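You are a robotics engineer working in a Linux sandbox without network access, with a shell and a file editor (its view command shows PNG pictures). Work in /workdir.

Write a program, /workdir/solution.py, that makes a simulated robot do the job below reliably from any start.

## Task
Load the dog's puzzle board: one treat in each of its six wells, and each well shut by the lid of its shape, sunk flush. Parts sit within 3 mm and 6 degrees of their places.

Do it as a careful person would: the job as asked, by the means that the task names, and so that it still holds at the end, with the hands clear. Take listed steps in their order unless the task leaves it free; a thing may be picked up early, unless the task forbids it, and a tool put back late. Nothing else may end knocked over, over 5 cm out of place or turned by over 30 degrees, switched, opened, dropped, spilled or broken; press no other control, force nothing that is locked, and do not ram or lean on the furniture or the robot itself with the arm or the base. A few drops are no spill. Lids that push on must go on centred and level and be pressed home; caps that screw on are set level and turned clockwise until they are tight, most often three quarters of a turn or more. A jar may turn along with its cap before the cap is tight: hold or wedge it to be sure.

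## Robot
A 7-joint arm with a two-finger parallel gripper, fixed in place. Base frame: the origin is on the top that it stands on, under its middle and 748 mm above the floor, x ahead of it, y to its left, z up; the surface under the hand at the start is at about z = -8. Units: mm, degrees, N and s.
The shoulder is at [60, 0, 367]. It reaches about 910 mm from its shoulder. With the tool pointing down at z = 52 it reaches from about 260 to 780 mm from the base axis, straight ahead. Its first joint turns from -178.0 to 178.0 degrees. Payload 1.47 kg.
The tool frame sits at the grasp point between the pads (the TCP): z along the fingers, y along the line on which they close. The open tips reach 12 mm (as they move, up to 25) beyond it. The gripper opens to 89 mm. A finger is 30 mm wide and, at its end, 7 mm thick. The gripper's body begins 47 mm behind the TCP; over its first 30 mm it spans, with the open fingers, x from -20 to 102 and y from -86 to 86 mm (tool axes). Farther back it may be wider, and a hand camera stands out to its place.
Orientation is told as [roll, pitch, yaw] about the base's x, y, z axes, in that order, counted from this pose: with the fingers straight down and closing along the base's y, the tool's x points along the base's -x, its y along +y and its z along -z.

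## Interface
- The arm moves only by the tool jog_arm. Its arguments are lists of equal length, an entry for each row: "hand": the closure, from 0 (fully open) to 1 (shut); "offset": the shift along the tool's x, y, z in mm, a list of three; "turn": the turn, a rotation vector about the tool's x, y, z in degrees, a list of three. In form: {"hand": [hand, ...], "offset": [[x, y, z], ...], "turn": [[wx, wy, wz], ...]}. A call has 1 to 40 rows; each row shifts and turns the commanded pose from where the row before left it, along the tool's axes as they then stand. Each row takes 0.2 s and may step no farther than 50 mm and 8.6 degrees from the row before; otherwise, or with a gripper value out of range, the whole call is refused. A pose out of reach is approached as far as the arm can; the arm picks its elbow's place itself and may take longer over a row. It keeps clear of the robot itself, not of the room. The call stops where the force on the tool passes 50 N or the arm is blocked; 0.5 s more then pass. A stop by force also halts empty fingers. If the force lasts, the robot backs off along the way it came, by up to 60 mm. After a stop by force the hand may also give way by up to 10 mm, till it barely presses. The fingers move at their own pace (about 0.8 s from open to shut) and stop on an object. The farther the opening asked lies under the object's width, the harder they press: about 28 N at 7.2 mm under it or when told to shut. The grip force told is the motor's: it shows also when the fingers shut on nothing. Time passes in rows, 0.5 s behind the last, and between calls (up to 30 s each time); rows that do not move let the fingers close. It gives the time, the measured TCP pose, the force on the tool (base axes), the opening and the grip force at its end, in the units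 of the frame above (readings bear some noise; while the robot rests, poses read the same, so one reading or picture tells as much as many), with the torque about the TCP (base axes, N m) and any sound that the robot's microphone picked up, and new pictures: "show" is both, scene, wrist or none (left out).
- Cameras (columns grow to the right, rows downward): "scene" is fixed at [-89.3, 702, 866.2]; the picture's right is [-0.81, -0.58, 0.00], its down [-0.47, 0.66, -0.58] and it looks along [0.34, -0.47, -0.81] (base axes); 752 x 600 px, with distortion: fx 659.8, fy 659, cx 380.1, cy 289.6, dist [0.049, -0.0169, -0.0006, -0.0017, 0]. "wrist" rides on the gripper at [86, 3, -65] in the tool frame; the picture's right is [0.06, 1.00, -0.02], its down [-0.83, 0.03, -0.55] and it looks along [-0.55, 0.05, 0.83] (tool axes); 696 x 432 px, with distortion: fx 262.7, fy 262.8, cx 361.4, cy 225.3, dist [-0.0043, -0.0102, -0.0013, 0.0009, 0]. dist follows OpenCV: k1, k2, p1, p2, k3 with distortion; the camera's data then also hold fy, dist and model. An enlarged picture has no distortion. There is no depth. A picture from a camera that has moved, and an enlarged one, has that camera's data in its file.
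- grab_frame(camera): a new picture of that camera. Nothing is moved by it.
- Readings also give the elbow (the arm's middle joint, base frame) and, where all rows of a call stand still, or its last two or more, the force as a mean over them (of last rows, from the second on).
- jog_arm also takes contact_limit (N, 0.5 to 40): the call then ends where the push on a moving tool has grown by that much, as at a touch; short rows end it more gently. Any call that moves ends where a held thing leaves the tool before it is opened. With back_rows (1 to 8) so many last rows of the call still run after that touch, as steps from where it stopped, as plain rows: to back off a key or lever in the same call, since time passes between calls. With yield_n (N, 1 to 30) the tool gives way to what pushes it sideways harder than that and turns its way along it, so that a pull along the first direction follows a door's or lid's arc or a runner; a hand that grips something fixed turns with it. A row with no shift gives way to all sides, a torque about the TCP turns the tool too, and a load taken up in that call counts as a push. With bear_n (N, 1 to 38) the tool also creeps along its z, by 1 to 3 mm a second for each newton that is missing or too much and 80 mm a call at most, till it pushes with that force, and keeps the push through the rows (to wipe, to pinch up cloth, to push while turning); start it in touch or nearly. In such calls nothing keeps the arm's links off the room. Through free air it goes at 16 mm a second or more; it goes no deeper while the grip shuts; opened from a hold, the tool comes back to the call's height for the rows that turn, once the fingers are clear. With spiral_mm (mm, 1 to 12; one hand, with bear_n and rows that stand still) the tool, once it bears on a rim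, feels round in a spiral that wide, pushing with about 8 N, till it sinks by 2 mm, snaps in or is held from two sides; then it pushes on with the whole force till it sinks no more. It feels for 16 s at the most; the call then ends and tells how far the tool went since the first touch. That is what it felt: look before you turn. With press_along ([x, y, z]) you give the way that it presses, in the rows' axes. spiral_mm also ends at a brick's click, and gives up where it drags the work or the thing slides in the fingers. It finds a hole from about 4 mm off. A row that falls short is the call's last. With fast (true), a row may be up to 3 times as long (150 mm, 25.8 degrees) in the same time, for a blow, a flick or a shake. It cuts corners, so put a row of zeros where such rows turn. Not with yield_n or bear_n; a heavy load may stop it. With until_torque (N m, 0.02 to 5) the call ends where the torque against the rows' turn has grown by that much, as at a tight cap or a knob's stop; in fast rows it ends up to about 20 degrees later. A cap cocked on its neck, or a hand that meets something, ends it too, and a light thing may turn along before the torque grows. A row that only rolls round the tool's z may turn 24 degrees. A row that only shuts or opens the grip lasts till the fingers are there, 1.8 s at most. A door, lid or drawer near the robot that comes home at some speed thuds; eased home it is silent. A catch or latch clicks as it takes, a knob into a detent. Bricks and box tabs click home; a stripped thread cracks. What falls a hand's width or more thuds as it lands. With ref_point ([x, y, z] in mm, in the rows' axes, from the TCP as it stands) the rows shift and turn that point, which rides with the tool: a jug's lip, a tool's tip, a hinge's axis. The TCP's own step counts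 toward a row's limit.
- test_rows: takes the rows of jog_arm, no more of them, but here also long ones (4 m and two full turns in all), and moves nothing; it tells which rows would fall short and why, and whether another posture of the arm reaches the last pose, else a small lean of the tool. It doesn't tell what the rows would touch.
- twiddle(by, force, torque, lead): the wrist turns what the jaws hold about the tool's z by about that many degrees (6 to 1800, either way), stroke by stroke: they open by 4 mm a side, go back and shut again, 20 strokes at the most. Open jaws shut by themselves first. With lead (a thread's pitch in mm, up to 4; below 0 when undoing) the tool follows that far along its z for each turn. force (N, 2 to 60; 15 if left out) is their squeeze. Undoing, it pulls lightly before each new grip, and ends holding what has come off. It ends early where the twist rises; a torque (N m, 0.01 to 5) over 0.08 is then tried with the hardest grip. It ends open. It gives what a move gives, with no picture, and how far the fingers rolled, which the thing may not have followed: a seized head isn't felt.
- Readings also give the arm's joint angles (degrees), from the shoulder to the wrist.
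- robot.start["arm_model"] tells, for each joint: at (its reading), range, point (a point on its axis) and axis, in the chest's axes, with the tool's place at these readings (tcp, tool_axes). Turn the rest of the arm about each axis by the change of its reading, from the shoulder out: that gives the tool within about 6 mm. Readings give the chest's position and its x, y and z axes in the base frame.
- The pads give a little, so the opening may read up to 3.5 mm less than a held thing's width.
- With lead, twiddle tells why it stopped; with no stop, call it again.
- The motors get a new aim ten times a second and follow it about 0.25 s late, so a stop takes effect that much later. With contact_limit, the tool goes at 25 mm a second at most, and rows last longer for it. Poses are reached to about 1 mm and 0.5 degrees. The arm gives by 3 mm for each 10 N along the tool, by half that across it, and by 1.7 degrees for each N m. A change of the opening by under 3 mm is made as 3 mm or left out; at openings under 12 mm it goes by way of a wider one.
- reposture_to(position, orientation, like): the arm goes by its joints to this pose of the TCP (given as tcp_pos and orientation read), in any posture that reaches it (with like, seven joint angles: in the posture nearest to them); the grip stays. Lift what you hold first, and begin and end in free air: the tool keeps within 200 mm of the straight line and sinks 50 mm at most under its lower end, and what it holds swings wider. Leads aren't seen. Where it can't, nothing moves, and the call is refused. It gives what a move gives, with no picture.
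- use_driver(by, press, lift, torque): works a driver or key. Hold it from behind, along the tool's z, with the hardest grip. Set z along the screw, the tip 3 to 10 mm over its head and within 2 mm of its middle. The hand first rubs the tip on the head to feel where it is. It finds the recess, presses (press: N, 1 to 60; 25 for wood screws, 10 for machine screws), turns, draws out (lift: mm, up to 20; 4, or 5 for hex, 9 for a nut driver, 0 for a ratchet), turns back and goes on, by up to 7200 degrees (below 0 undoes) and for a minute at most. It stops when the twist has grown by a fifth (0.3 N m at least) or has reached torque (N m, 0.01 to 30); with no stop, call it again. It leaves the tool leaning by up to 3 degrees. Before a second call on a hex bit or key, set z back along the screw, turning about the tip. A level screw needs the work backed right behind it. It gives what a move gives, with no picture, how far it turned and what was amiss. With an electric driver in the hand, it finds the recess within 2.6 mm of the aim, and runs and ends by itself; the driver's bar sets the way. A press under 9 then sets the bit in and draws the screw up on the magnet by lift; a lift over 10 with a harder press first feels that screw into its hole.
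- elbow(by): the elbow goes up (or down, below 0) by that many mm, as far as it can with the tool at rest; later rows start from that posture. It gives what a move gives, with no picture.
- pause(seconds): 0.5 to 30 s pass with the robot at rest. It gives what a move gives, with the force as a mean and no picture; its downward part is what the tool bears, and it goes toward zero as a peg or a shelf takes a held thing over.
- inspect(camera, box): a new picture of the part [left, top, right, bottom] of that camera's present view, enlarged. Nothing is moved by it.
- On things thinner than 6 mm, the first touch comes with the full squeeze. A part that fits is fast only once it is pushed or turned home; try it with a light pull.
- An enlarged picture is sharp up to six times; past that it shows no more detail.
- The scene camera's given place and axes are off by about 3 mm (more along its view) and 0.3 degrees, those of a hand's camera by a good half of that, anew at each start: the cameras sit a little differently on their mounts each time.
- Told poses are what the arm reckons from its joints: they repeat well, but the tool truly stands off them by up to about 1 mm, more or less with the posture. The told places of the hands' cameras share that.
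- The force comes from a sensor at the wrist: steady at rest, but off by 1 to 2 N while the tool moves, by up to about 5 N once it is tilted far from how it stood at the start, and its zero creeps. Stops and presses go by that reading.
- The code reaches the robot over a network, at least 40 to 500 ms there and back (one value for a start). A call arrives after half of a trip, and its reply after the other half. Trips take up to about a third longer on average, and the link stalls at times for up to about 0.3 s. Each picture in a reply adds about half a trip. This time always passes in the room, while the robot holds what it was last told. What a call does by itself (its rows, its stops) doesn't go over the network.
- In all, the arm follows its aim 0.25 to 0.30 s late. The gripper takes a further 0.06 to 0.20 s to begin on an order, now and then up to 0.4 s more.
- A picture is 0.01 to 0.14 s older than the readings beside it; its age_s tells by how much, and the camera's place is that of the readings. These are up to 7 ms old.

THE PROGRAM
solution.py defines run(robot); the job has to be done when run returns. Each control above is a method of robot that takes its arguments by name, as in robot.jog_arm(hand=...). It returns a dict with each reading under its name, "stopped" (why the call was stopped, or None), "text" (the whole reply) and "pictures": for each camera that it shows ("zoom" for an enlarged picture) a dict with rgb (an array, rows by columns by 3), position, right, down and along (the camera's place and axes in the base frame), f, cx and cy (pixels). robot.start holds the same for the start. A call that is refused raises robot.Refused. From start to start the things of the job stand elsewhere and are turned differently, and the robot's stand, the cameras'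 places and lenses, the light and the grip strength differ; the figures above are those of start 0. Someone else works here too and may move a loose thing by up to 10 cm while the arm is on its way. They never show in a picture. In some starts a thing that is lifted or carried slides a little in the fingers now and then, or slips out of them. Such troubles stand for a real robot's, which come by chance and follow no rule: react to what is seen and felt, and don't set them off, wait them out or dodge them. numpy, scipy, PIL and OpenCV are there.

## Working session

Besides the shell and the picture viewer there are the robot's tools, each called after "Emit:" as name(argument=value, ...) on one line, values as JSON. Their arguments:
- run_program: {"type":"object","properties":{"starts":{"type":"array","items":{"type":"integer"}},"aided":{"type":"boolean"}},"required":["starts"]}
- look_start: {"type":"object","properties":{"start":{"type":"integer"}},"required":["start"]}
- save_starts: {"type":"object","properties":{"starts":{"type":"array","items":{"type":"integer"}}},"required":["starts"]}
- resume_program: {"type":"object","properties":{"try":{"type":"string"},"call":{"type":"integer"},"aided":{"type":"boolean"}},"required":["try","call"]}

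Start 0 reads:
t: 0.0
tcp_pos: [529.6, 65.7, 244.6]
orientation: [0.1, 0.0, -0.1]
ft_force: [0.0, 0.0, 0.0]
torque: [0.0, 0.0, 0.0]
opening: 88.7
finger_force: 0.0
joint angles: [-67.4, 40.5, 85.8, 120.2, -45.5, 64.9, -139.5]
elbow: [182.9, -158.2, 586.9]
chest position: [0.0, -0.0, 367.1]
chest axes: [[1.0, 0.0, 0.0], [0.0, 1.0, 0.0], [0.0, 0.0, 1.0]]
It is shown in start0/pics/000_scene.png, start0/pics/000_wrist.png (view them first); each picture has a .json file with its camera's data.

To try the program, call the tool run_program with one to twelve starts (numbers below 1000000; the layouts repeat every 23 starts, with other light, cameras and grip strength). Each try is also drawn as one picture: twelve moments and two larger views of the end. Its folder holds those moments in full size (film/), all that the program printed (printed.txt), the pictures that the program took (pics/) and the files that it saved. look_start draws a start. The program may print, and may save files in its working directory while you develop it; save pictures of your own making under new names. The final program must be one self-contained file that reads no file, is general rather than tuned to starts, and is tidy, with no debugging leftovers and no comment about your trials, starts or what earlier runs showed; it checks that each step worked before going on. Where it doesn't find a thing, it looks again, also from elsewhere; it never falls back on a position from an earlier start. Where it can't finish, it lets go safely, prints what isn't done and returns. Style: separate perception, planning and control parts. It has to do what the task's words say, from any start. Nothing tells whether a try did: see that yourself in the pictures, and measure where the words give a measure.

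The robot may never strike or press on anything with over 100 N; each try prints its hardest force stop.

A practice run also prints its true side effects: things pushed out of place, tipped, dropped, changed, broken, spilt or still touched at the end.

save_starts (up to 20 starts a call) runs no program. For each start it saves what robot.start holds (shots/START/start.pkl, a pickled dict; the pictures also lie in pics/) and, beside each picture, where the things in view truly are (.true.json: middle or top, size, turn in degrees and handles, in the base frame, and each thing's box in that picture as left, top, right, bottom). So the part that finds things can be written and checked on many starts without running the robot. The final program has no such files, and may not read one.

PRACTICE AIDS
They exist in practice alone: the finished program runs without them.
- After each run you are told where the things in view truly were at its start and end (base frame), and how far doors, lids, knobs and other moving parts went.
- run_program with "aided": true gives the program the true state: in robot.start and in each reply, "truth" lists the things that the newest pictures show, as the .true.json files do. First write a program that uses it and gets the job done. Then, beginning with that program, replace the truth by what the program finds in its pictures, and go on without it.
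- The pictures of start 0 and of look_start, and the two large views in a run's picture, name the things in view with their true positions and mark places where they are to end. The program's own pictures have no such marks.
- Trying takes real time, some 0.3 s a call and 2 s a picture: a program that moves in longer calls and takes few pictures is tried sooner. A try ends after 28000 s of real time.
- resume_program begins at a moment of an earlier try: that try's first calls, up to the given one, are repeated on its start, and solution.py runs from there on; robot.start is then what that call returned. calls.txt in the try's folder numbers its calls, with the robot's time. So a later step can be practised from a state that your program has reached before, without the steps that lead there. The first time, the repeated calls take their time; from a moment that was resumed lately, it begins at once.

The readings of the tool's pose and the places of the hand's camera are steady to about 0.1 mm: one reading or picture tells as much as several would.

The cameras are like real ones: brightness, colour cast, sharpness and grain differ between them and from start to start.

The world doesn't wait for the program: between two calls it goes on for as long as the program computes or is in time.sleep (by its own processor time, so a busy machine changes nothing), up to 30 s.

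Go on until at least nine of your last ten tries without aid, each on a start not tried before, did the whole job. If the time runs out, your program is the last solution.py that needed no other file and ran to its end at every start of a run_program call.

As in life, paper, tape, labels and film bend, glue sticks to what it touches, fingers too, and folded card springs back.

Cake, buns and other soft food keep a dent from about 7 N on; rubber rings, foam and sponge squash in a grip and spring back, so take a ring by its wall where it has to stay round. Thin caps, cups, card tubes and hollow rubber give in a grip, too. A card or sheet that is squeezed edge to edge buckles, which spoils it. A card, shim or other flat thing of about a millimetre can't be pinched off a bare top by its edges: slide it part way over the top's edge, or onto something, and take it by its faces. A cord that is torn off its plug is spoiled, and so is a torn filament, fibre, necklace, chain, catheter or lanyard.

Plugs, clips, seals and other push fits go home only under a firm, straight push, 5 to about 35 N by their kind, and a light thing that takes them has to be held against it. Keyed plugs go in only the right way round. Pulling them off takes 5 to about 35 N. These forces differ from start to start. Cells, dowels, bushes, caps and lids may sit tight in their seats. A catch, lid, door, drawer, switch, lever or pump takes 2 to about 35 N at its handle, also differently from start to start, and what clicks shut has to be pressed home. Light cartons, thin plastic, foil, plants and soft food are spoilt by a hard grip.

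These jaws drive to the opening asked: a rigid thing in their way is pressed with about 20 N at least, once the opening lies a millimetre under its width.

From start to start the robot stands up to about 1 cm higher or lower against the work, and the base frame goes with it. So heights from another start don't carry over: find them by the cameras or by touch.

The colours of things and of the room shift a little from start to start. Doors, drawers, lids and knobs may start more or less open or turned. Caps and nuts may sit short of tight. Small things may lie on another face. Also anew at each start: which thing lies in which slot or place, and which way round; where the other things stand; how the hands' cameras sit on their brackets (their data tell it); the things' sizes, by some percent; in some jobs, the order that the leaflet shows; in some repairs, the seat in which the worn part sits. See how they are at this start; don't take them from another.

```bash
cd /workdir; ls -laR . | head -50; cat start0/pics/*.json; nproc; python3 -V
```

```text
.:
total 16
drwxr-xr-x  4 agent agent 4096 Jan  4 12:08 .
drwxr-xr-x 22 root  root  4096 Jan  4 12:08 ..
drwxr-xr-x  2 agent agent 4096 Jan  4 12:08 pics
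drwxr-xr-x  3 agent agent 4096 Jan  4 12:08 start0

./pics:
total 8
drwxr-xr-x 2 agent agent 4096 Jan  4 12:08 .
drwxr-xr-x 4 agent agent 4096 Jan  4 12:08 ..

./start0:
total 12
drwxr-xr-x 3 agent agent 4096 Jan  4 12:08 .
drwxr-xr-x 4 agent agent 4096 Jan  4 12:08 ..
drwxr-xr-x 2 agent agent 4096 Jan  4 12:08 pics

./start0/pics:
total 1008
drwxr-xr-x 2 agent agent   4096 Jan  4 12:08 .
drwxr-xr-x 3 agent agent   4096 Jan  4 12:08 ..
-rw-r--r-- 1 agent agent    274 Jan  1  1970 000_scene.json
-rw-r--r-- 1 agent agent 641165 Jan  1  1970 000_scene.png
-rw-r--r-- 1 agent agent    270 Jan  1  1970 000_wrist.json
-rw-r--r-- 1 agent agent 369741 Jan  1  1970 000_wrist.png
{"position": [-89.3, 702.0, 866.2], "right": [-0.8136, -0.5814, 0.0], "down": [-0.4723, 0.6611, -0.583], "along": [0.3389, -0.4744, -0.8125], "f": 659.8, "cx": 380.1, "cy": 289.6, "fy": 659.0, "dist": [0.049, -0.0169, -0.0006, -0.0017, 0], "model": "radial", "age_s": 0.111}{"position": [442.9, 68.7, 310.2], "right": [-0.053, 0.9982, 0.0256], "down": [0.8321, 0.03, 0.5538], "along": [0.552, 0.0506, -0.8323], "f": 262.7, "cx": 361.4, "cy": 225.3, "fy": 262.8, "dist": [-0.0043, -0.0102, -0.0013, 0.0009, 0], "model": "radial", "age_s": 0.017}2
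Python 3.13.15
```

View /workdir/start0/pics/000_scene.png

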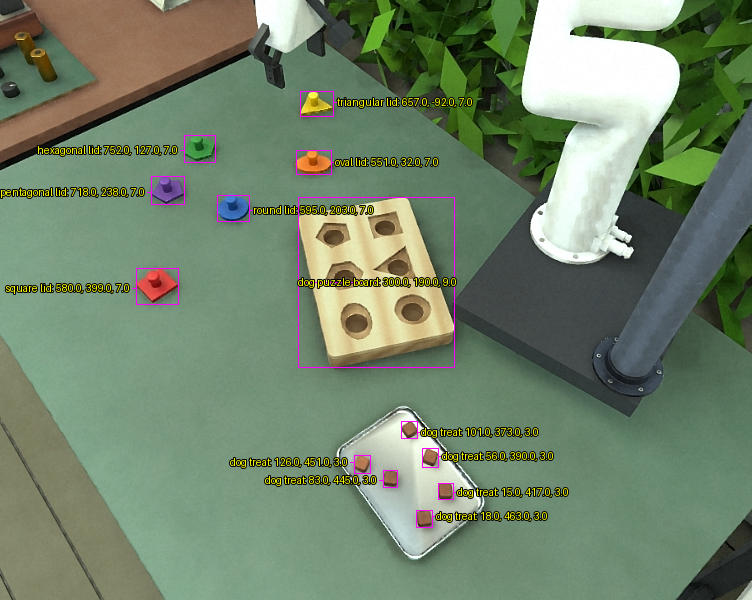

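View /workdir/start0/pics/000_wrist.png

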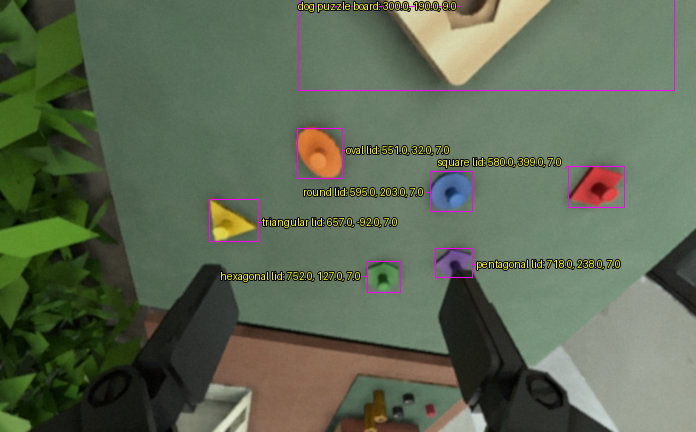

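Emit:
save_starts(starts=[0,1,2,3,4,5,6,7,8,9,10,11])

```text
shots/0: start.pkl, pics/000_scene.true.json, pics/000_wrist.true.json
shots/1: start.pkl, pics/000_scene.true.json, pics/000_wrist.true.json
shots/2: start.pkl, pics/000_scene.true.json, pics/000_wrist.true.json
shots/3: start.pkl, pics/000_scene.true.json, pics/000_wrist.true.json
shots/4: start.pkl, pics/000_scene.true.json, pics/000_wrist.true.json
shots/5: start.pkl, pics/000_scene.true.json, pics/000_wrist.true.json
shots/6: start.pkl, pics/000_scene.true.json, pics/000_wrist.true.json
shots/7: start.pkl, pics/000_scene.true.json, pics/000_wrist.true.json
shots/8: start.pkl, pics/000_scene.true.json, pics/000_wrist.true.json
shots/9: start.pkl, pics/000_scene.true.json, pics/000_wrist.true.json
shots/10: start.pkl, pics/000_scene.true.json, pics/000_wrist.true.json
shots/11: start.pkl, pics/000_scene.true.json, pics/000_wrist.true.json
```

```bash
cd /workdir; ls shots/0 shots/0/pics; cat shots/0/pics/000_scene.true.json; echo; python3 -c "
import pickle
d=pickle.load(open('shots/0/start.pkl','rb'))
for k,v in d.items():
    if k!='pictures': print(k,repr(v))
for k,v in d['pictures'].items(): print(k,{a:(b if a!='rgb' else b.shape) for a,b in v.items()})
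"
python3 -c "
from PIL import Image
W=Image.new('RGB',(752*3,600*2))
for j in range(2):
  for i in range(6):
    W.paste(Image.open(f'shots/{i+6*j}/pics/000_scene.png'),(752*(i%3),600*(i//3)))
  W.save(f'pics/m{j}.png')
"
```

```text
shots/0:
pics
start.pkl

shots/0/pics:
000_scene.json
000_scene.png
000_scene.true.json
000_wrist.json
000_wrist.png
000_wrist.true.json
{"time_s": 0.0, "things": [{"name": "dog puzzle board", "centre": [300.0, 190.0, 9.0], "size": [287.0, 194.0, 35.0], "yaw": -41.0, "tilt": 0, "foot_top_z": [-8.0, 27.0], "box": [298, 197, 454, 367]}, {"name": "dog treat", "centre": [126.0, 451.0, 3.0], "size": [18.0, 18.0, 16.0], "yaw": -170.0, "tilt": 0, "foot_top_z": [-5.0, 11.0], "box": [354, 455, 370, 473]}, {"name": "round lid", "centre": [595.0, 203.0, 7.0], "size": [54.0, 54.0, 31.0], "yaw": -41.0, "tilt": 0, "foot_top_z": [-8.0, 23.0], "box": [217, 195, 249, 221]}, {"name": "dog treat", "centre": [83.0, 445.0, 3.0], "size": [18.0, 18.0, 16.0], "yaw": 28.0, "tilt": 0, "foot_top_z": [-5.0, 11.0], "box": [383, 470, 397, 487]}, {"name": "triangular lid", "centre": [657.0, -92.0, 7.0], "size": [69.0, 60.0, 31.0], "yaw": -7.0, "tilt": 0, "foot_top_z": [-8.0, 23.0], "box": [300, 91, 333, 116]}, {"name": "dog treat", "centre": [18.0, 463.0, 3.0], "size": [18.0, 18.0, 16.0], "yaw": -138.0, "tilt": 0, "foot_top_z": [-5.0, 11.0], "box": [416, 510, 432, 527]}, {"name": "square lid", "centre": [580.0, 399.0, 7.0], "size": [48.0, 48.0, 31.0], "yaw": 170.0, "tilt": 0, "foot_top_z": [-8.0, 23.0], "box": [136, 268, 178, 304]}, {"name": "dog treat", "centre": [101.0, 373.0, 3.0], "size": [18.0, 18.0, 16.0], "yaw": 159.0, "tilt": 0, "foot_top_z": [-5.0, 11.0], "box": [401, 421, 417, 438]}, {"name": "oval lid", "centre": [551.0, 32.0, 7.0], "size": [65.0, 44.0, 31.0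], "yaw": 36.0, "tilt": 0, "foot_top_z": [-8.0, 23.0], "box": [296, 150, 331, 174]}, {"name": "dog treat", "centre": [56.0, 390.0, 3.0], "size": [18.0, 18.0, 16.0], "yaw": -77.0, "tilt": 0, "foot_top_z": [-5.0, 11.0], "box": [422, 448, 438, 467]}, {"name": "hexagonal lid", "centre": [752.0, 127.0, 7.0], "size": [52.0, 60.0, 31.0], "yaw": 151.0, "tilt": 0, "foot_top_z": [-8.0, 23.0], "box": [184, 135, 215, 162]}, {"name": "dog treat", "centre": [15.0, 417.0, 3.0], "size": [18.0, 18.0, 16.0], "yaw": 126.0, "tilt": 0, "foot_top_z": [-5.0, 11.0], "box": [438, 483, 453, 499]}, {"name": "pentagonal lid", "centre": [718.0, 238.0, 7.0], "size": [57.0, 54.0, 31.0], "yaw": 110.0, "tilt": 0, "foot_top_z": [-8.0, 23.0], "box": [151, 176, 184, 204]}]}
stopped None
text 't: 0.0\ntcp_pos: [529.6, 65.7, 244.6]\norientation: [0.1, 0.0, -0.1]\nft_force: [0.0, 0.0, 0.0]\ntorque: [0.0, 0.0, 0.0]\nopening: 88.7\nfinger_force: 0.0\njoint angles: [-67.4, 40.5, 85.8, 120.2, -45.5, 64.9, -139.5]\nelbow: [182.9, -158.2, 586.9]\nchest position: [0.0, -0.0, 367.1]\nchest axes: [[1.0, 0.0, 0.0], [0.0, 1.0, 0.0], [0.0, 0.0, 1.0]]'
t 0.0
tcp_pos [529.6, 65.7, 244.6]
orientation [0.1, 0.0, -0.1]
ft_force [0.0, 0.0, 0.0]
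torque [0.0, 0.0, 0.0]
opening 88.7
finger_force 0.0
joint angles [-67.4, 40.5, 85.8, 120.2, -45.5, 64.9, -139.5]
elbow [182.9, -158.2, 586.9]
chest position [0.0, -0.0, 367.1]
chest axes [[1.0, 0.0, 0.0], [0.0, 1.0, 0.0], [0.0, 0.0, 1.0]]
arm_model {'at': [-67.35, 40.45, 85.77, 120.17, -45.52, 64.9, -139.45], 'range': [[-175.0, 175.0], [-116.0, 118.0], [-175.0, 175.0], [-3.0, 181.0], [-175.0, 175.0], [-95.0, 178.0], [-175.0, 175.0]], 'point': [[60.0, 0.0, 0.0], [60.0, 0.0, 0.0], [133.2, -175.4, 223.0], [182.7, -158.0, 220.5], [472.0, 16.2, 124.4], [472.0, 16.2, 124.4], [529.8, 65.7, 27.4]], 'axis': [[0.0, 0.0, 1.0], [0.9229, 0.385, 0.0], [0.2498, -0.5988, 0.761], [-0.2241, 0.7288, 0.647], [0.6888, 0.5881, -0.4239], [-0.6489, 0.7609, 0.0012], [-0.0005, 0.0011, -1.0]], 'slides': [False, False, False, False, False, False, False], 'tcp': [529.7, 65.8, -122.4], 'tool_axes': [[-1.0, 0.0016, 0.0005], [0.0016, 1.0, 0.0011], [-0.0005, 0.0011, -1.0]]}
scene {'position': array([-89.3, 702. , 866.2]), 'right': array([-0.8136, -0.5814,  0.    ]), 'down': array([-0.4723,  0.6611, -0.583 ]), 'along': array([ 0.3389, -0.4744, -0.8125]), 'f': 659.8, 'cx': 380.1, 'cy': 289.6, 'fy': 659.0, 'dist': array([ 0.049 , -0.0169, -0.0006, -0.0017,  0.    ]), 'model': 'radial', 'age_s': 0.111, 'rgb': (600, 752, 3)}
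wrist {'position': array([442.9,  68.7, 310.2]), 'right': array([-0.053 ,  0.9982,  0.0256]), 'down': array([0.8321, 0.03  , 0.5538]), 'along': array([ 0.552 ,  0.0506, -0.8323]), 'f': 262.7, 'cx': 361.4, 'cy': 225.3, 'fy': 262.8, 'dist': array([-0.0043, -0.0102, -0.0013,  0.0009,  0.    ]), 'model': 'radial', 'age_s': 0.017, 'rgb': (432, 696, 3)}
```

View /workdir/pics/m0.png

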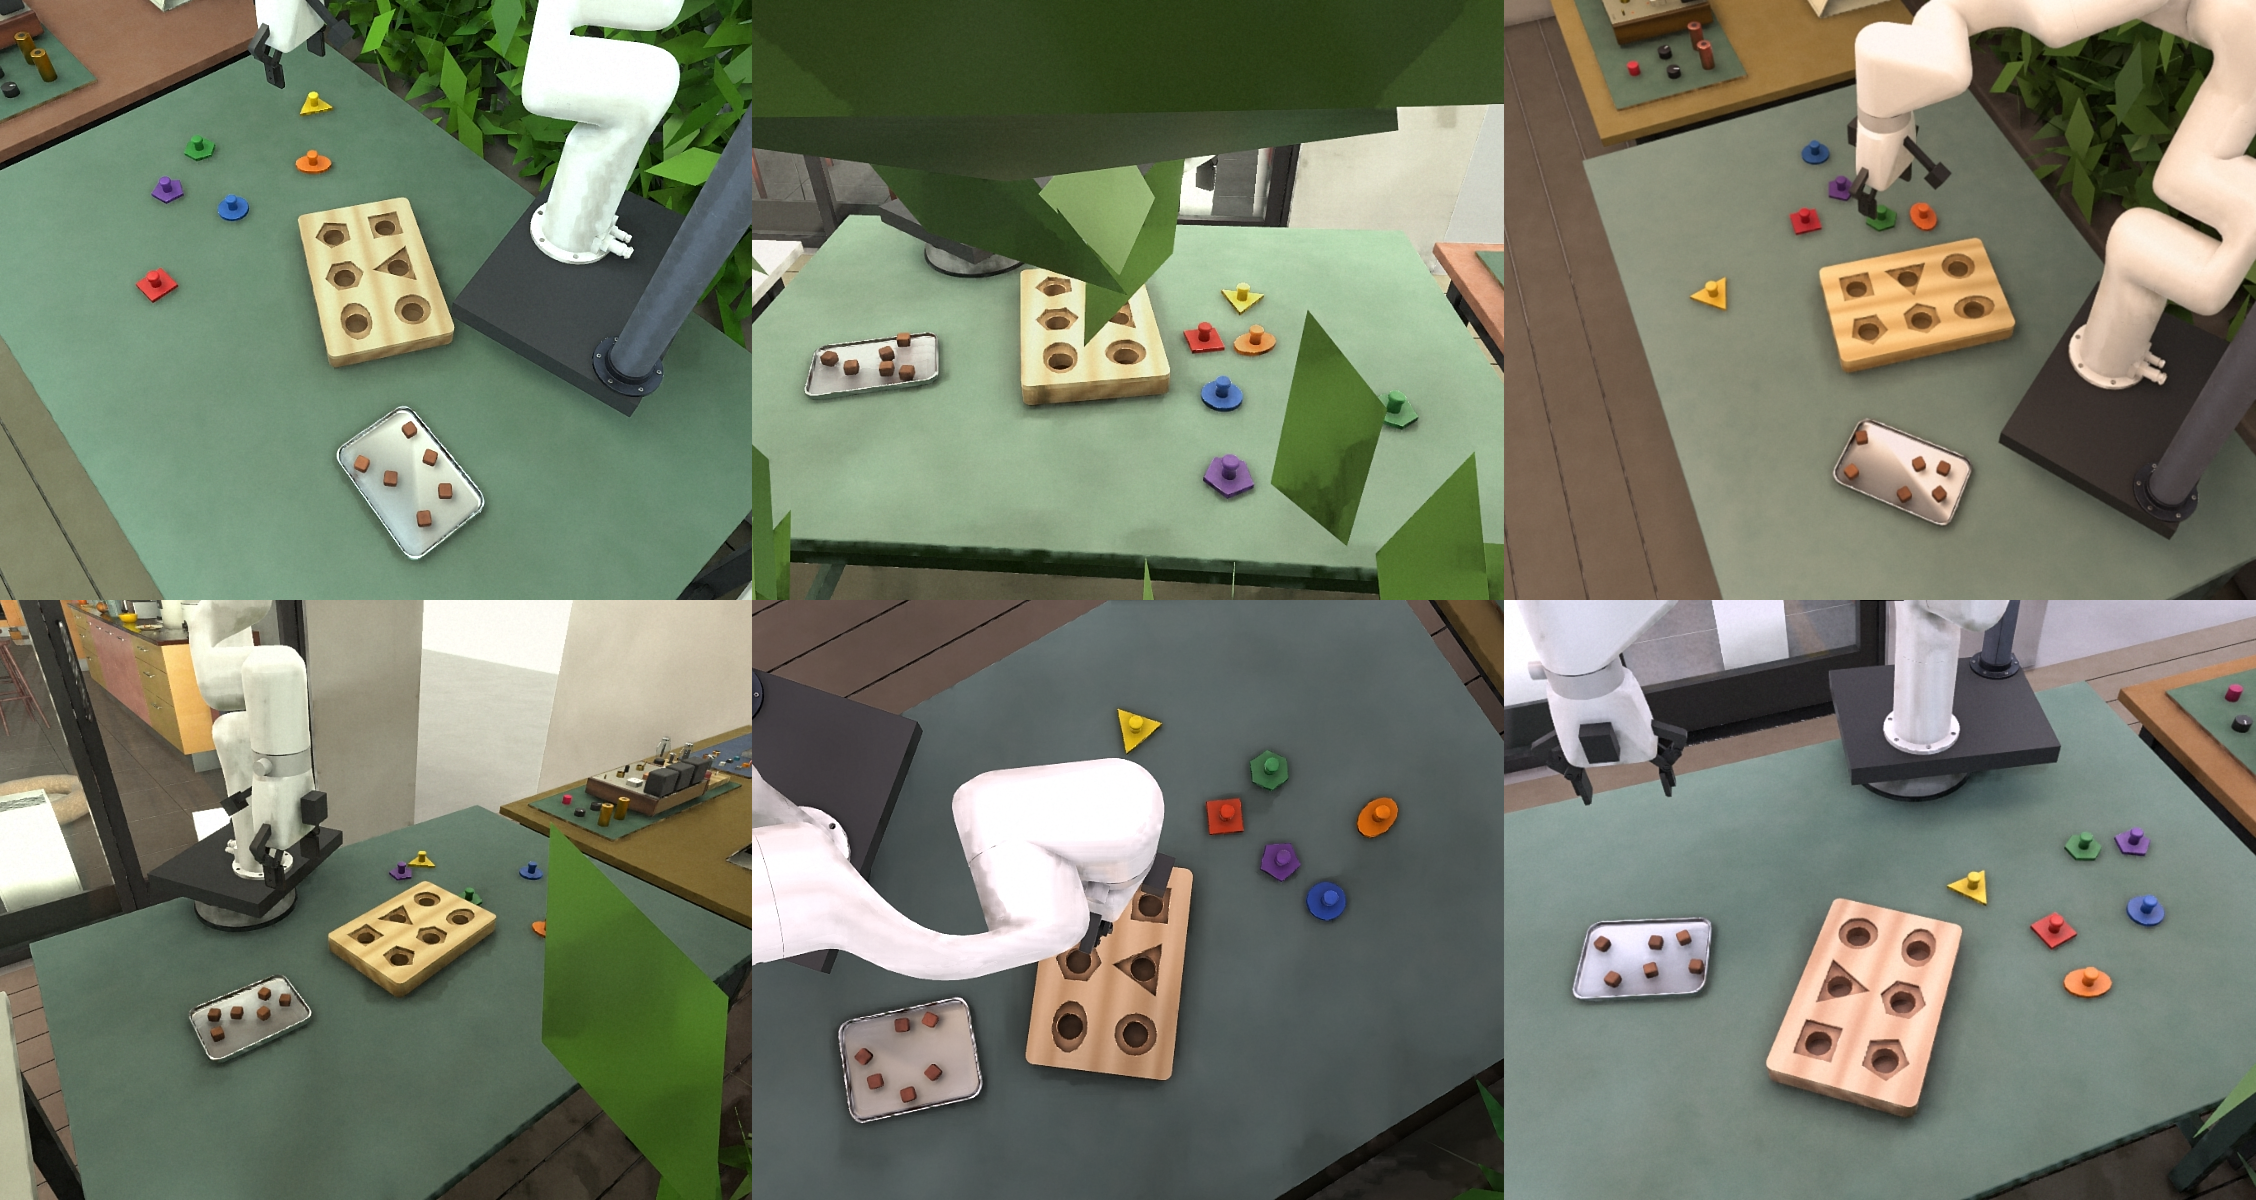

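View /workdir/pics/m1.png

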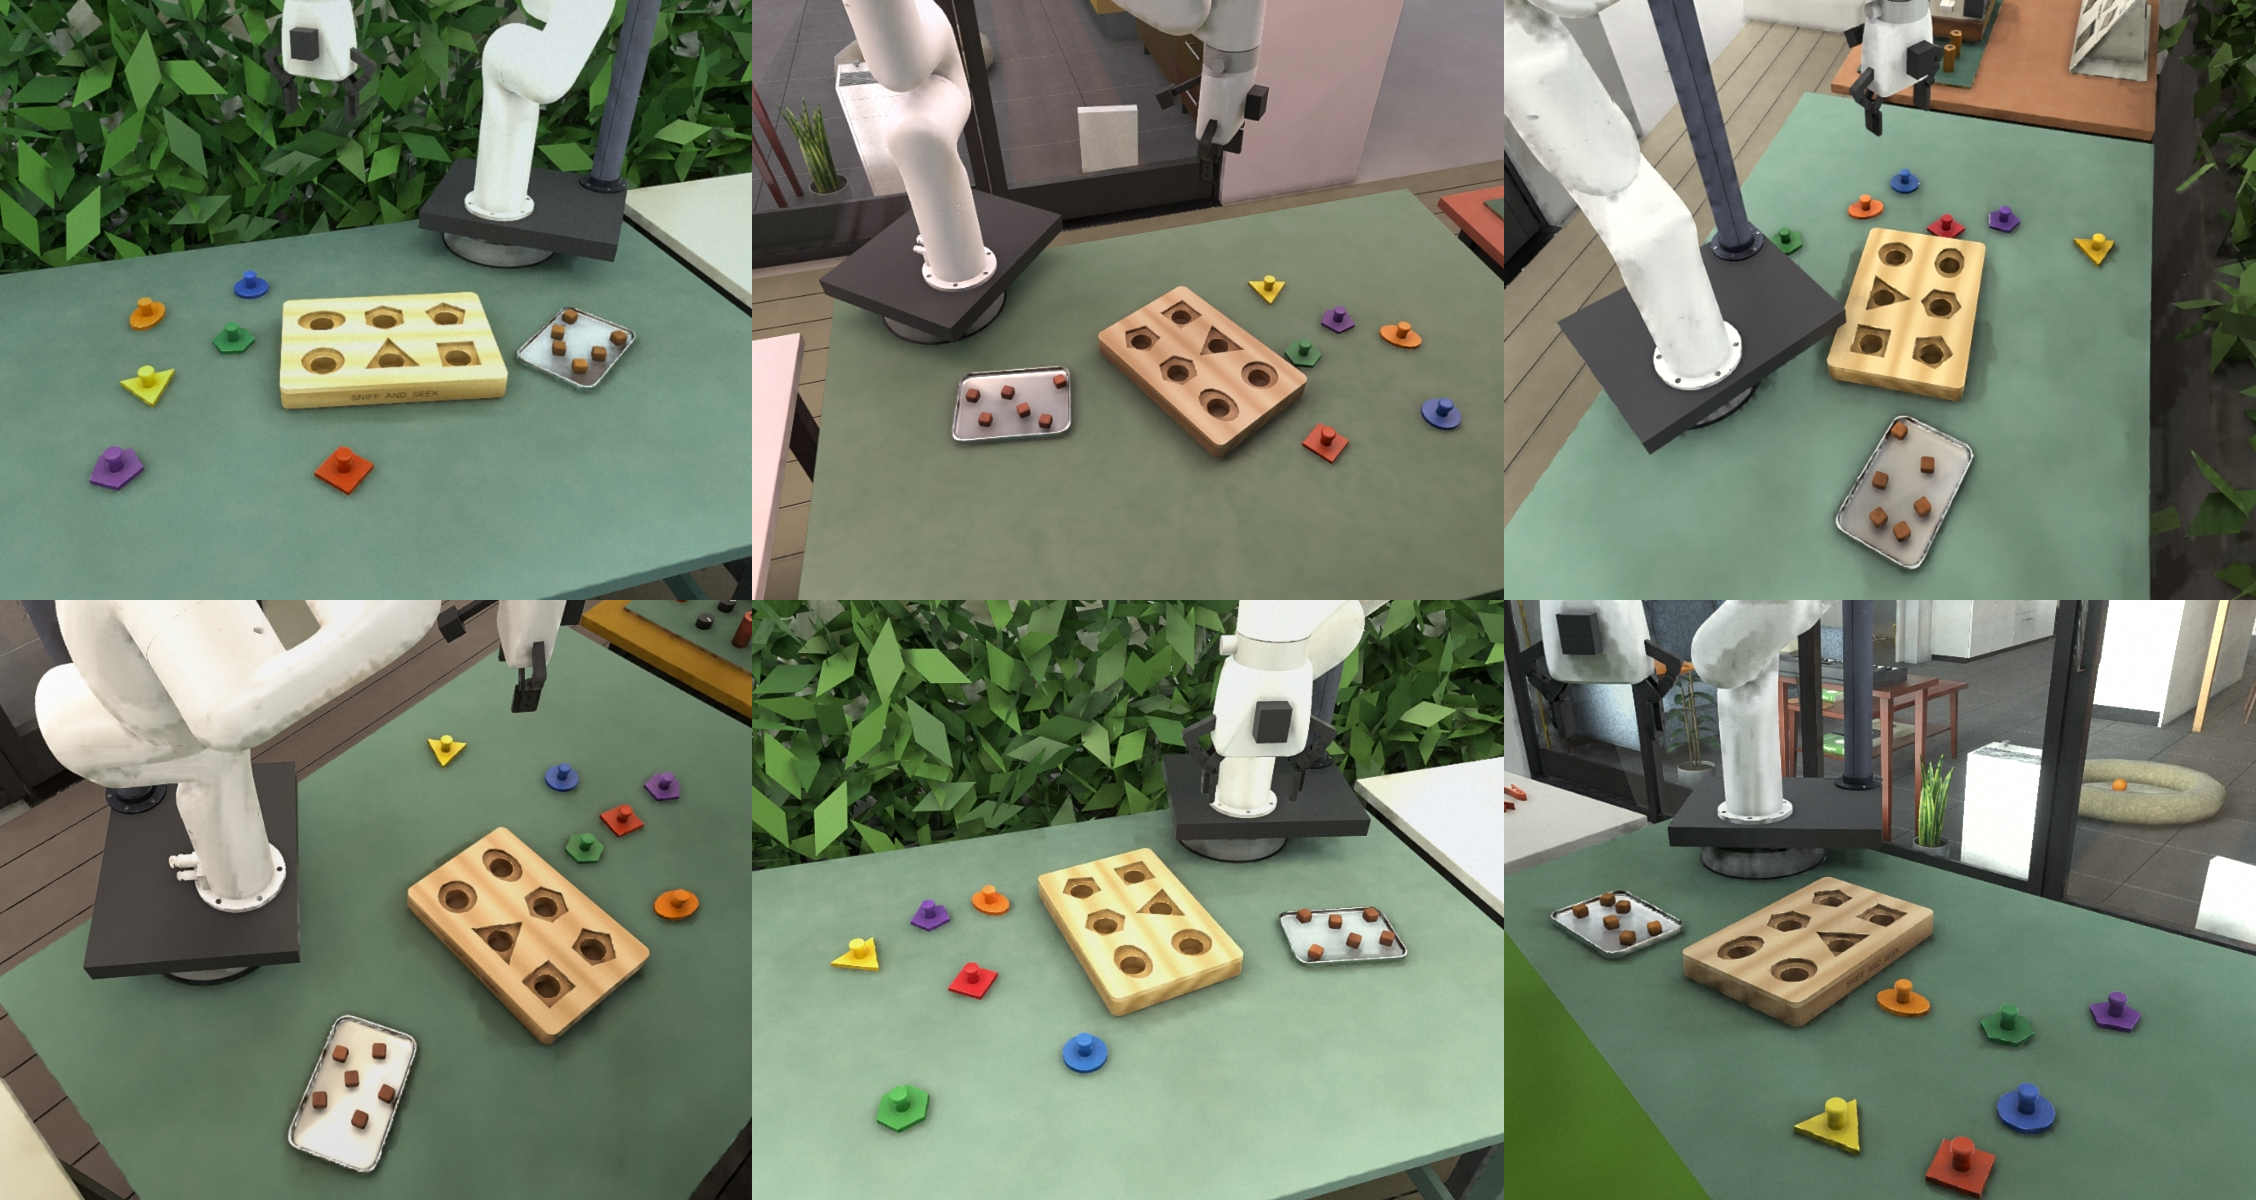

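```bash
cd /workdir; cat > dump.py <<'E'
import pickle,json,sys,numpy as np
for s in map(int,sys.argv[1:]):
    d=pickle.load(open(f'shots/{s}/start.pkl','rb'))
    T={}
    th=json.load(open(f'shots/{s}/pics/000_scene.true.json'))['things']
    w=d['pictures']['wrist'];sc=d['pictures']['scene']
    print('==',s,d['tcp_pos'],d['orientation'],d['joint angles'],d['chest position'],'scene',sc['position'],sc['f'],sc['rgb'].shape)
    A=np.array(d['arm_model']['tool_axes'])
    print('  wrist',np.round(A@(w['position']-d['tcp_pos']),1),np.round(A@w['along'],2),np.round(A@w['right'],2),w['f'],w['rgb'].shape,w['dist'])
    for t in th:
        if 'treat' not in t['name']:
            print('   ',t['name'][:10],t['centre'],t['size'],t['yaw'],t['tilt'],t['foot_top_z'],'r=%.0f'%np.hypot(*t['centre'][:2]), {k:v for k,v in t.items() if k not in('name','centre','size','yaw','tilt','foot_top_z','box')})
    tr=[t for t in th if 'treat' in t['name']]
    print('    treats',[(t['centre']) for t in tr],set(tuple(t['size']) for t in tr),set(t['tilt'] for t in tr),tr[0]['foot_top_z'])
E
python3 dump.py 0 1 2 3 4 5 6 7 8 9 10 11
python3 -c "
from PIL import Image
W=Image.new('RGB',(696*3,432*4))
for i in range(12):
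    W.paste(Image.open(f'shots/{i}/pics/000_wrist.png'),(696*(i%3),432*(i//3)))
W.save(f'pics/m2.png')
"
```

```text
== 0 [529.6, 65.7, 244.6] [0.1, 0.0, -0.1] [-67.4, 40.5, 85.8, 120.2, -45.5, 64.9, -139.5] [0.0, -0.0, 367.1] scene [-89.3 702.  866.2] 659.8 (600, 752, 3)
  wrist [ 86.7   2.9 -65.6] [-0.55  0.05  0.83] [ 0.05  1.   -0.02] 262.7 (432, 696, 3) [-0.0043 -0.0102 -0.0013  0.0009  0.    ]
    dog puzzle [300.0, 190.0, 9.0] [287.0, 194.0, 35.0] -41.0 0 [-8.0, 27.0] r=355 {}
    round lid [595.0, 203.0, 7.0] [54.0, 54.0, 31.0] -41.0 0 [-8.0, 23.0] r=629 {}
    triangular [657.0, -92.0, 7.0] [69.0, 60.0, 31.0] -7.0 0 [-8.0, 23.0] r=663 {}
    square lid [580.0, 399.0, 7.0] [48.0, 48.0, 31.0] 170.0 0 [-8.0, 23.0] r=704 {}
    oval lid [551.0, 32.0, 7.0] [65.0, 44.0, 31.0] 36.0 0 [-8.0, 23.0] r=552 {}
    hexagonal  [752.0, 127.0, 7.0] [52.0, 60.0, 31.0] 151.0 0 [-8.0, 23.0] r=763 {}
    pentagonal [718.0, 238.0, 7.0] [57.0, 54.0, 31.0] 110.0 0 [-8.0, 23.0] r=756 {}
    treats [[126.0, 451.0, 3.0], [83.0, 445.0, 3.0], [18.0, 463.0, 3.0], [101.0, 373.0, 3.0], [56.0, 390.0, 3.0], [15.0, 417.0, 3.0]] {(18.0, 18.0, 16.0)} {0} [-5.0, 11.0]
== 1 [483.5, 19.8, 254.3] [0.1, -0.1, 0.0] [-87.4, 39.0, 98.2, 130.4, -43.7, 64.0, -144.3] [-0.1, -0.0, 366.9] scene [ 963.5 -776.3  675.1] 651.6 (600, 752, 3)
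  wrist [ 87.6  -1.  -65.2] [-0.53 -0.06  0.85] [0.04 1.   0.09] 200.3 (432, 696, 3) [-0.0519  0.0187  0.0013  0.      0.    ]
    dog puzzle [371.0, -93.0, 15.0] [331.0, 224.0, 41.0] 135.0 0 [-5.0, 35.0] r=382 {}
    round lid [633.0, -90.0, 13.0] [62.0, 62.0, 36.0] -63.0 0 [-5.0, 31.0] r=639 {}
    triangular [536.0, 170.0, 13.0] [80.0, 69.0, 36.0] -35.0 0 [-5.0, 31.0] r=562 {}
    square lid [539.0, 13.0, 13.0] [56.0, 56.0, 36.0] 48.0 0 [-5.0, 31.0] r=539 {}
    oval lid [611.0, 58.0, 13.0] [75.0, 51.0, 36.0] 63.0 0 [-5.0, 31.0] r=614 {}
    hexagonal  [848.0, 37.0, 13.0] [60.0, 69.0, 36.0] -78.0 0 [-5.0, 31.0] r=849 {}
    pentagonal [717.0, -223.0, 13.0] [65.0, 62.0, 36.0] 135.0 0 [-5.0, 31.0] r=751 {}
    treats [[147.0, -305.0, 7.0], [156.0, -345.0, 7.0], [94.0, -408.0, 7.0], [220.0, -354.0, 7.0], [188.0, -368.0, 7.0], [141.0, -400.0, 7.0]] {(20.0, 20.0, 18.0)} {0} [-2.0, 17.0]
== 2 [460.6, 41.8, 287.6] [0.0, 0.0, 0.0] [84.8, -35.3, -70.4, 132.2, -36.5, 66.2, -144.9] [-0.1, 0.2, 367.0] scene [ -38.4  785.4 1208.1] 816.5 (600, 752, 3)
  wrist [ 93.7   4.3 -70.7] [-0.51 -0.05  0.86] [-0.01  1.    0.05] 203.4 (432, 696, 3) [-0.0034  0.0159  0.0003 -0.0002  0.    ]
    dog puzzle [409.0, 26.0, 14.0] [313.0, 212.0, 38.0] 47.0 0 [-5.0, 34.0] r=410 {}
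    round lid [801.0, -199.0, 12.0] [59.0, 59.0, 34.0] 157.0 0 [-5.0, 30.0] r=825 {}
    triangular [737.0, 195.0, 12.0] [75.0, 65.0, 34.0] -169.0 0 [-5.0, 30.0] r=762 {}
    square lid [703.0, -33.0, 12.0] [53.0, 53.0, 34.0] -129.0 0 [-5.0, 30.0] r=704 {}
    oval lid [514.0, -173.0, 12.0] [71.0, 49.0, 34.0] 143.0 0 [-5.0, 30.0] r=542 {}
    hexagonal  [582.0, -123.0, 12.0] [57.0, 65.0, 34.0] -155.0 0 [-5.0, 30.0] r=595 {}
    pentagonal [692.0, -147.0, 12.0] [62.0, 59.0, 34.0] 125.0 0 [-5.0, 30.0] r=707 {}
    treats [[317.0, 358.0, 8.0], [227.0, 344.0, 8.0], [182.0, 314.0, 8.0], [337.0, 300.0, 8.0], [235.0, 289.0, 8.0], [198.0, 274.0, 8.0], [252.0, 309.0, 1.0]] {(202.0, 123.0, 12.0), (19.0, 19.0, 17.0)} {0} [-1.0, 16.0]
== 3 [286.1, -214.3, 265.0] [0.1, 0.0, 0.3] [-48.9, -27.1, 5.3, 153.2, 3.0, 53.9, 133.7] [0.2, -0.1, 367.1] scene [ 674.7 -776.7  648.8] 514.3 (600, 752, 3)
  wrist [ 85.7   5.3 -65.7] [-0.49  0.04  0.87] [-0.05  1.   -0.07] 176.6 (432, 696, 3) [-0.0641  0.0118  0.0019  0.0012  0.    ]
    dog puzzle [399.0, 25.0, 9.0] [298.0, 202.0, 37.0] -111.0 0 [-9.0, 27.0] r=400 {}
    round lid [571.0, 392.0, 7.0] [56.0, 56.0, 33.0] -104.0 0 [-9.0, 23.0] r=693 {}
    triangular [301.0, 343.0, 7.0] [72.0, 62.0, 33.0] 17.0 0 [-9.0, 23.0] r=456 {}
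    square lid [776.0, 246.0, 7.0] [50.0, 50.0, 33.0] -95.0 0 [-9.0, 23.0] r=814 {}
    oval lid [647.0, 164.0, 7.0] [68.0, 46.0, 33.0] 161.0 0 [-9.0, 23.0] r=667 {}
    hexagonal  [463.0, 210.0, 7.0] [54.0, 62.0, 33.0] -84.0 0 [-9.0, 23.0] r=508 {}
    pentagonal [280.0, 257.0, 7.0] [59.0, 56.0, 33.0] -106.0 0 [-9.0, 23.0] r=380 {}
    treats [[218.0, -245.0, 3.0], [202.0, -302.0, 3.0], [170.0, -321.0, 3.0], [260.0, -243.0, 3.0], [244.0, -285.0, 3.0], [202.0, -353.0, 3.0], [222.0, -293.0, -3.0]] {(18.0, 18.0, 16.0), (178.0, 134.0, 13.0)} {0} [-5.0, 11.0]
== 4 [459.6, 54.5, 288.9] [0.0, 0.0, 0.0] [86.2, -34.6, -70.1, 132.1, -35.8, 65.9, -143.6] [0.2, 0.1, 366.9] scene [ 512.5 -109.8 1127.4] 816.5 (600, 752, 3)
  wrist [ 91.5   1.3 -66.2] [-0.57 -0.04  0.82] [-0.07  1.   -0.  ] 235.0 (432, 696, 3) [-0.0191 -0.0033 -0.     -0.0007  0.    ]
    dog puzzle [476.0, -3.0, 10.0] [288.0, 195.0, 35.0] 101.0 0 [-8.0, 27.0] r=476 {}
    round lid [735.0, 179.0, 8.0] [54.0, 54.0, 32.0] -96.0 0 [-8.0, 24.0] r=756 {}
    triangular [395.0, 343.0, 8.0] [69.0, 60.0, 32.0] 59.0 0 [-8.0, 24.0] r=523 {}
    square lid [565.0, 252.0, 8.0] [48.0, 48.0, 32.0] 23.0 0 [-8.0, 24.0] r=619 {}
    oval lid [771.0, 318.0, 8.0] [66.0, 45.0, 32.0] -117.0 0 [-8.0, 24.0] r=834 {}
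    hexagonal  [606.0, 338.0, 8.0] [52.0, 60.0, 32.0] 142.0 0 [-8.0, 24.0] r=694 {}
    pentagonal [659.0, 211.0, 8.0] [57.0, 54.0, 32.0] -158.0 0 [-8.0, 24.0] r=692 {}
    treats [[266.0, -148.0, 4.0], [233.0, -166.0, 4.0], [199.0, -220.0, 4.0], [294.0, -212.0, 4.0], [273.0, -249.0, 4.0], [225.0, -246.0, 4.0], [258.0, -205.0, -2.0]] {(18.0, 18.0, 16.0), (177.0, 138.0, 13.0)} {0} [-4.0, 12.0]
== 5 [296.2, -430.7, 245.3] [0.0, 0.0, 0.0] [-57.0, 9.5, -4.4, 119.5, 0.9, 51.0, 118.0] [0.1, 0.0, 366.9] scene [1009.  -242.2  841.1] 707.9 (600, 752, 3)
  wrist [ 92.6  -4.8 -70.9] [-0.5   0.01  0.87] [0.02 1.   0.01] 217.1 (432, 696, 3) [-0.0431  0.0061  0.0004 -0.0001  0.    ]
    dog puzzle [506.0, -159.0, 10.0] [288.0, 195.0, 35.0] -26.0 0 [-7.0, 28.0] r=530 {}
    round lid [412.0, 278.0, 8.0] [54.0, 54.0, 32.0] -97.0 0 [-7.0, 24.0] r=497 {}
    triangular [317.0, 39.0, 8.0] [69.0, 60.0, 32.0] 48.0 0 [-7.0, 24.0] r=319 {}
    square lid [426.0, 130.0, 8.0] [48.0, 48.0, 32.0] 23.0 0 [-7.0, 24.0] r=445 {}
    oval lid [522.0, 147.0, 8.0] [66.0, 45.0, 32.0] 87.0 0 [-7.0, 24.0] r=542 {}
    hexagonal  [270.0, 232.0, 8.0] [52.0, 60.0, 32.0] 169.0 0 [-7.0, 24.0] r=356 {}
    pentagonal [275.0, 312.0, 8.0] [57.0, 54.0, 32.0] -144.0 0 [-7.0, 24.0] r=416 {}
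    treats [[356.0, -411.0, 4.0], [358.0, -450.0, 4.0], [348.0, -526.0, 4.0], [410.0, -394.0, 4.0], [406.0, -456.0, 4.0], [413.0, -507.0, 4.0], [379.0, -466.0, -1.0]] {(18.0, 18.0, 16.0), (180.0, 134.0, 12.0)} {0} [-3.0, 12.0]
== 6 [309.4, -239.8, 335.2] [0.0, 0.0, 0.0] [-49.2, -24.5, 4.7, 139.2, 2.2, 65.2, 134.2] [0.0, 0.0, 367.1] scene [1209.3  182.5  667.2] 672.5 (600, 752, 3)
  wrist [ 87.7   5.7 -69. ] [-0.56 -0.    0.83] [-0.06  1.   -0.04] 199.4 (432, 696, 3) [-0.0128  0.0056 -0.0009 -0.0014  0.    ]
    dog puzzle [433.0, -85.0, 19.0] [323.0, 219.0, 40.0] 116.0 0 [-1.0, 38.0] r=441 {}
    round lid [344.0, -376.0, 16.0] [60.0, 60.0, 35.0] 27.0 0 [-1.0, 34.0] r=510 {}
    triangular [617.0, -382.0, 16.0] [78.0, 67.0, 35.0] 72.0 0 [-1.0, 34.0] r=726 {}
    square lid [672.0, -58.0, 16.0] [54.0, 54.0, 35.0] -14.0 0 [-1.0, 34.0] r=674 {}
    oval lid [481.0, -495.0, 16.0] [74.0, 50.0, 35.0] 10.0 0 [-1.0, 34.0] r=690 {}
    hexagonal  [490.0, -326.0, 16.0] [58.0, 67.0, 35.0] 145.0 0 [-1.0, 34.0] r=589 {}
    pentagonal [775.0, -329.0, 16.0] [64.0, 61.0, 35.0] -122.0 0 [-1.0, 34.0] r=842 {}
    treats [[366.0, 196.0, 11.0], [325.0, 220.0, 11.0], [273.0, 244.0, 11.0], [334.0, 162.0, 11.0], [293.0, 154.0, 11.0], [242.0, 167.0, 11.0]] {(20.0, 20.0, 18.0)} {0} [3.0, 20.0]
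== 7 [457.2, 199.8, 312.5] [0.0, 0.0, 0.0] [22.1, -3.8, 4.5, 123.7, 0.4, 60.1, -153.6] [0.2, 0.0, 366.8] scene [ 737.3 -660.4  838.7] 644.8 (600, 752, 3)
  wrist [ 89.2   4.9 -65.6] [-0.52  0.04  0.85] [-0.02  1.   -0.06] 220.7 (432, 696, 3) [ 0.0088 -0.007  -0.0002  0.0013  0.    ]
    dog puzzle [501.0, 44.0, 18.0] [303.0, 205.0, 37.0] 156.0 0 [-1.0, 36.0] r=503 {}
    round lid [882.0, 123.0, 16.0] [57.0, 57.0, 33.0] -112.0 0 [-1.0, 33.0] r=891 {}
    triangular [551.0, 281.0, 16.0] [73.0, 63.0, 33.0] -156.0 0 [-1.0, 33.0] r=619 {}
    square lid [734.0, -10.0, 16.0] [51.0, 51.0, 33.0] 164.0 0 [-1.0, 33.0] r=734 {}
    oval lid [796.0, 270.0, 16.0] [69.0, 47.0, 33.0] -2.0 0 [-1.0, 33.0] r=841 {}
    hexagonal  [653.0, 155.0, 16.0] [55.0, 63.0, 33.0] 169.0 0 [-1.0, 33.0] r=671 {}
    pentagonal [688.0, 260.0, 16.0] [60.0, 57.0, 33.0] -160.0 0 [-1.0, 33.0] r=735 {}
    treats [[306.0, -87.0, 12.0], [242.0, -144.0, 12.0], [194.0, -174.0, 12.0], [328.0, -167.0, 12.0], [285.0, -164.0, 12.0], [241.0, -204.0, 12.0]] {(19.0, 19.0, 17.0)} {0} [3.0, 20.0]
== 8 [40.0, 414.2, 320.7] [0.0, 0.0, 0.0] [86.6, -10.0, 5.8, 128.7, 1.2, 61.2, -88.2] [-0.0, -0.0, 367.1] scene [ 641.5 -135.4  846.3] 607.6 (600, 752, 3)
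  wrist [ 91.6   5.4 -66. ] [-0.57  0.    0.82] [-0.07  1.   -0.05] 184.0 (432, 696, 3) [ 0.0022 -0.0029 -0.0016 -0.0008  0.    ]
    dog puzzle [155.0, 348.0, 18.0] [328.0, 222.0, 40.0] -54.0 0 [-2.0, 38.0] r=381 {}
    round lid [-118.0, 581.0, 16.0] [61.0, 61.0, 36.0] 106.0 0 [-2.0, 34.0] r=593 {}
    triangular [279.0, 731.0, 16.0] [79.0, 68.0, 36.0] -17.0 0 [-2.0, 34.0] r=782 {}
    square lid [43.0, 546.0, 16.0] [55.0, 55.0, 36.0] 3.0 0 [-2.0, 34.0] r=548 {}
    oval lid [-110.0, 464.0, 16.0] [75.0, 51.0, 36.0] 66.0 0 [-2.0, 34.0] r=477 {}
    hexagonal  [-140.0, 284.0, 16.0] [59.0, 68.0, 36.0] 64.0 0 [-2.0, 34.0] r=317 {}
    pentagonal [107.0, 648.0, 16.0] [65.0, 62.0, 36.0] -119.0 0 [-2.0, 34.0] r=657 {}
    treats [[318.0, 170.0, 11.0], [357.0, 96.0, 11.0], [395.0, 60.0, 11.0], [385.0, 164.0, 11.0], [425.0, 116.0, 11.0], [430.0, 71.0, 11.0]] {(20.0, 20.0, 18.0)} {0} [2.0, 20.0]
== 9 [446.2, 124.1, 317.9] [0.0, 0.0, -0.1] [94.0, -33.7, -66.1, 128.9, -32.7, 69.7, -135.3] [-0.2, -0.1, 367.0] scene [ 223.8 -590.3  915. ] 700.7 (600, 752, 3)
  wrist [ 86.    1.1 -70.3] [-0.54 -0.01  0.84] [-0.    1.    0.01] 188.1 (432, 696, 3) [0.0093 0.0021 0.0007 0.0012 0.    ]
    dog puzzle [464.0, -67.0, 11.0] [303.0, 205.0, 37.0] -56.0 0 [-8.0, 29.0] r=469 {}
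    round lid [593.0, 236.0, 9.0] [57.0, 57.0, 33.0] 81.0 0 [-8.0, 26.0] r=638 {}
    triangular [398.0, 312.0, 9.0] [73.0, 63.0, 33.0] 166.0 0 [-8.0, 26.0] r=506 {}
    square lid [671.0, 133.0, 9.0] [51.0, 51.0, 33.0] 23.0 0 [-8.0, 26.0] r=684 {}
    oval lid [708.0, -39.0, 9.0] [69.0, 47.0, 33.0] -163.0 0 [-8.0, 26.0] r=709 {}
    hexagonal  [596.0, 80.0, 9.0] [55.0, 63.0, 33.0] 29.0 0 [-8.0, 26.0] r=601 {}
    pentagonal [758.0, 195.0, 9.0] [60.0, 57.0, 33.0] 147.0 0 [-8.0, 26.0] r=783 {}
    treats [[184.0, -240.0, 4.0], [197.0, -275.0, 4.0], [154.0, -299.0, 4.0], [236.0, -240.0, 4.0], [241.0, -299.0, 4.0], [205.0, -328.0, 4.0]] {(19.0, 19.0, 17.0)} {0} [-4.0, 13.0]
== 10 [454.2, -91.1, 345.1] [-0.1, 0.0, 0.1] [-100.1, -50.7, 65.9, 124.1, 45.1, 84.6, 129.1] [0.1, 0.1, 367.0] scene [1157.9 -277.   729.5] 675.1 (600, 752, 3)
  wrist [ 86.6   1.1 -66.7] [-0.57  0.02  0.82] [-0.04  1.   -0.05] 181.4 (432, 696, 3) [ 0.0004  0.008   0.0012 -0.0018  0.    ]
    dog puzzle [305.0, -216.0, 18.0] [326.0, 221.0, 40.0] -157.0 0 [-2.0, 38.0] r=374 {}
    round lid [562.0, -297.0, 16.0] [61.0, 61.0, 36.0] 30.0 0 [-2.0, 34.0] r=636 {}
    triangular [359.0, -661.0, 16.0] [78.0, 68.0, 36.0] -161.0 0 [-2.0, 34.0] r=752 {}
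    square lid [417.0, -467.0, 16.0] [55.0, 55.0, 36.0] -112.0 0 [-2.0, 34.0] r=626 {}
    oval lid [224.0, -461.0, 16.0] [74.0, 51.0, 36.0] 52.0 0 [-2.0, 34.0] r=513 {}
    hexagonal  [638.0, -527.0, 16.0] [59.0, 68.0, 36.0] 151.0 0 [-2.0, 34.0] r=828 {}
    pentagonal [261.0, -561.0, 16.0] [64.0, 61.0, 36.0] -157.0 0 [-2.0, 34.0] r=619 {}
    treats [[381.0, 68.0, 11.0], [356.0, 137.0, 11.0], [353.0, 191.0, 11.0], [291.0, 73.0, 11.0], [308.0, 121.0, 11.0], [294.0, 184.0, 11.0], [336.0, 122.0, 4.0]] {(20.0, 20.0, 18.0), (180.0, 128.0, 12.0)} {0} [2.0, 20.0]
== 11 [455.1, -83.2, 338.7] [0.1, 0.0, -0.1] [-98.9, -50.7, 66.5, 124.9, 45.5, 83.8, 130.3] [-0.0, -0.0, 367.0] scene [1308.1  217.8  539.9] 769.9 (600, 752, 3)
  wrist [ 92.    5.7 -69. ] [-0.51 -0.01  0.86] [0.01 1.   0.02] 289.6 (432, 696, 3) [-0.032  -0.0097 -0.0013  0.0002  0.    ]
    dog puzzle [362.0, 123.0, 18.0] [306.0, 207.0, 38.0] 144.0 0 [-1.0, 37.0] r=382 {}
    round lid [685.0, 366.0, 16.0] [57.0, 57.0, 34.0] -120.0 0 [-1.0, 33.0] r=777 {}
    triangular [722.0, 180.0, 16.0] [74.0, 64.0, 34.0] -56.0 0 [-1.0, 33.0] r=744 {}
    square lid [763.0, 294.0, 16.0] [51.0, 51.0, 34.0] 67.0 0 [-1.0, 33.0] r=818 {}
    oval lid [490.0, 245.0, 16.0] [70.0, 47.0, 34.0] -119.0 0 [-1.0, 33.0] r=548 {}
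    hexagonal  [542.0, 368.0, 16.0] [55.0, 64.0, 34.0] 41.0 0 [-1.0, 33.0] r=655 {}
    pentagonal [510.0, 505.0, 16.0] [60.0, 57.0, 34.0] 1.0 0 [-1.0, 33.0] r=718 {}
    treats [[315.0, -114.0, 12.0], [247.0, -180.0, 12.0], [224.0, -212.0, 12.0], [345.0, -144.0, 12.0], [299.0, -182.0, 12.0], [263.0, -240.0, 12.0], [286.0, -179.0, 5.0]] {(181.0, 126.0, 12.0), (19.0, 19.0, 17.0)} {0} [3.0, 20.0]
```

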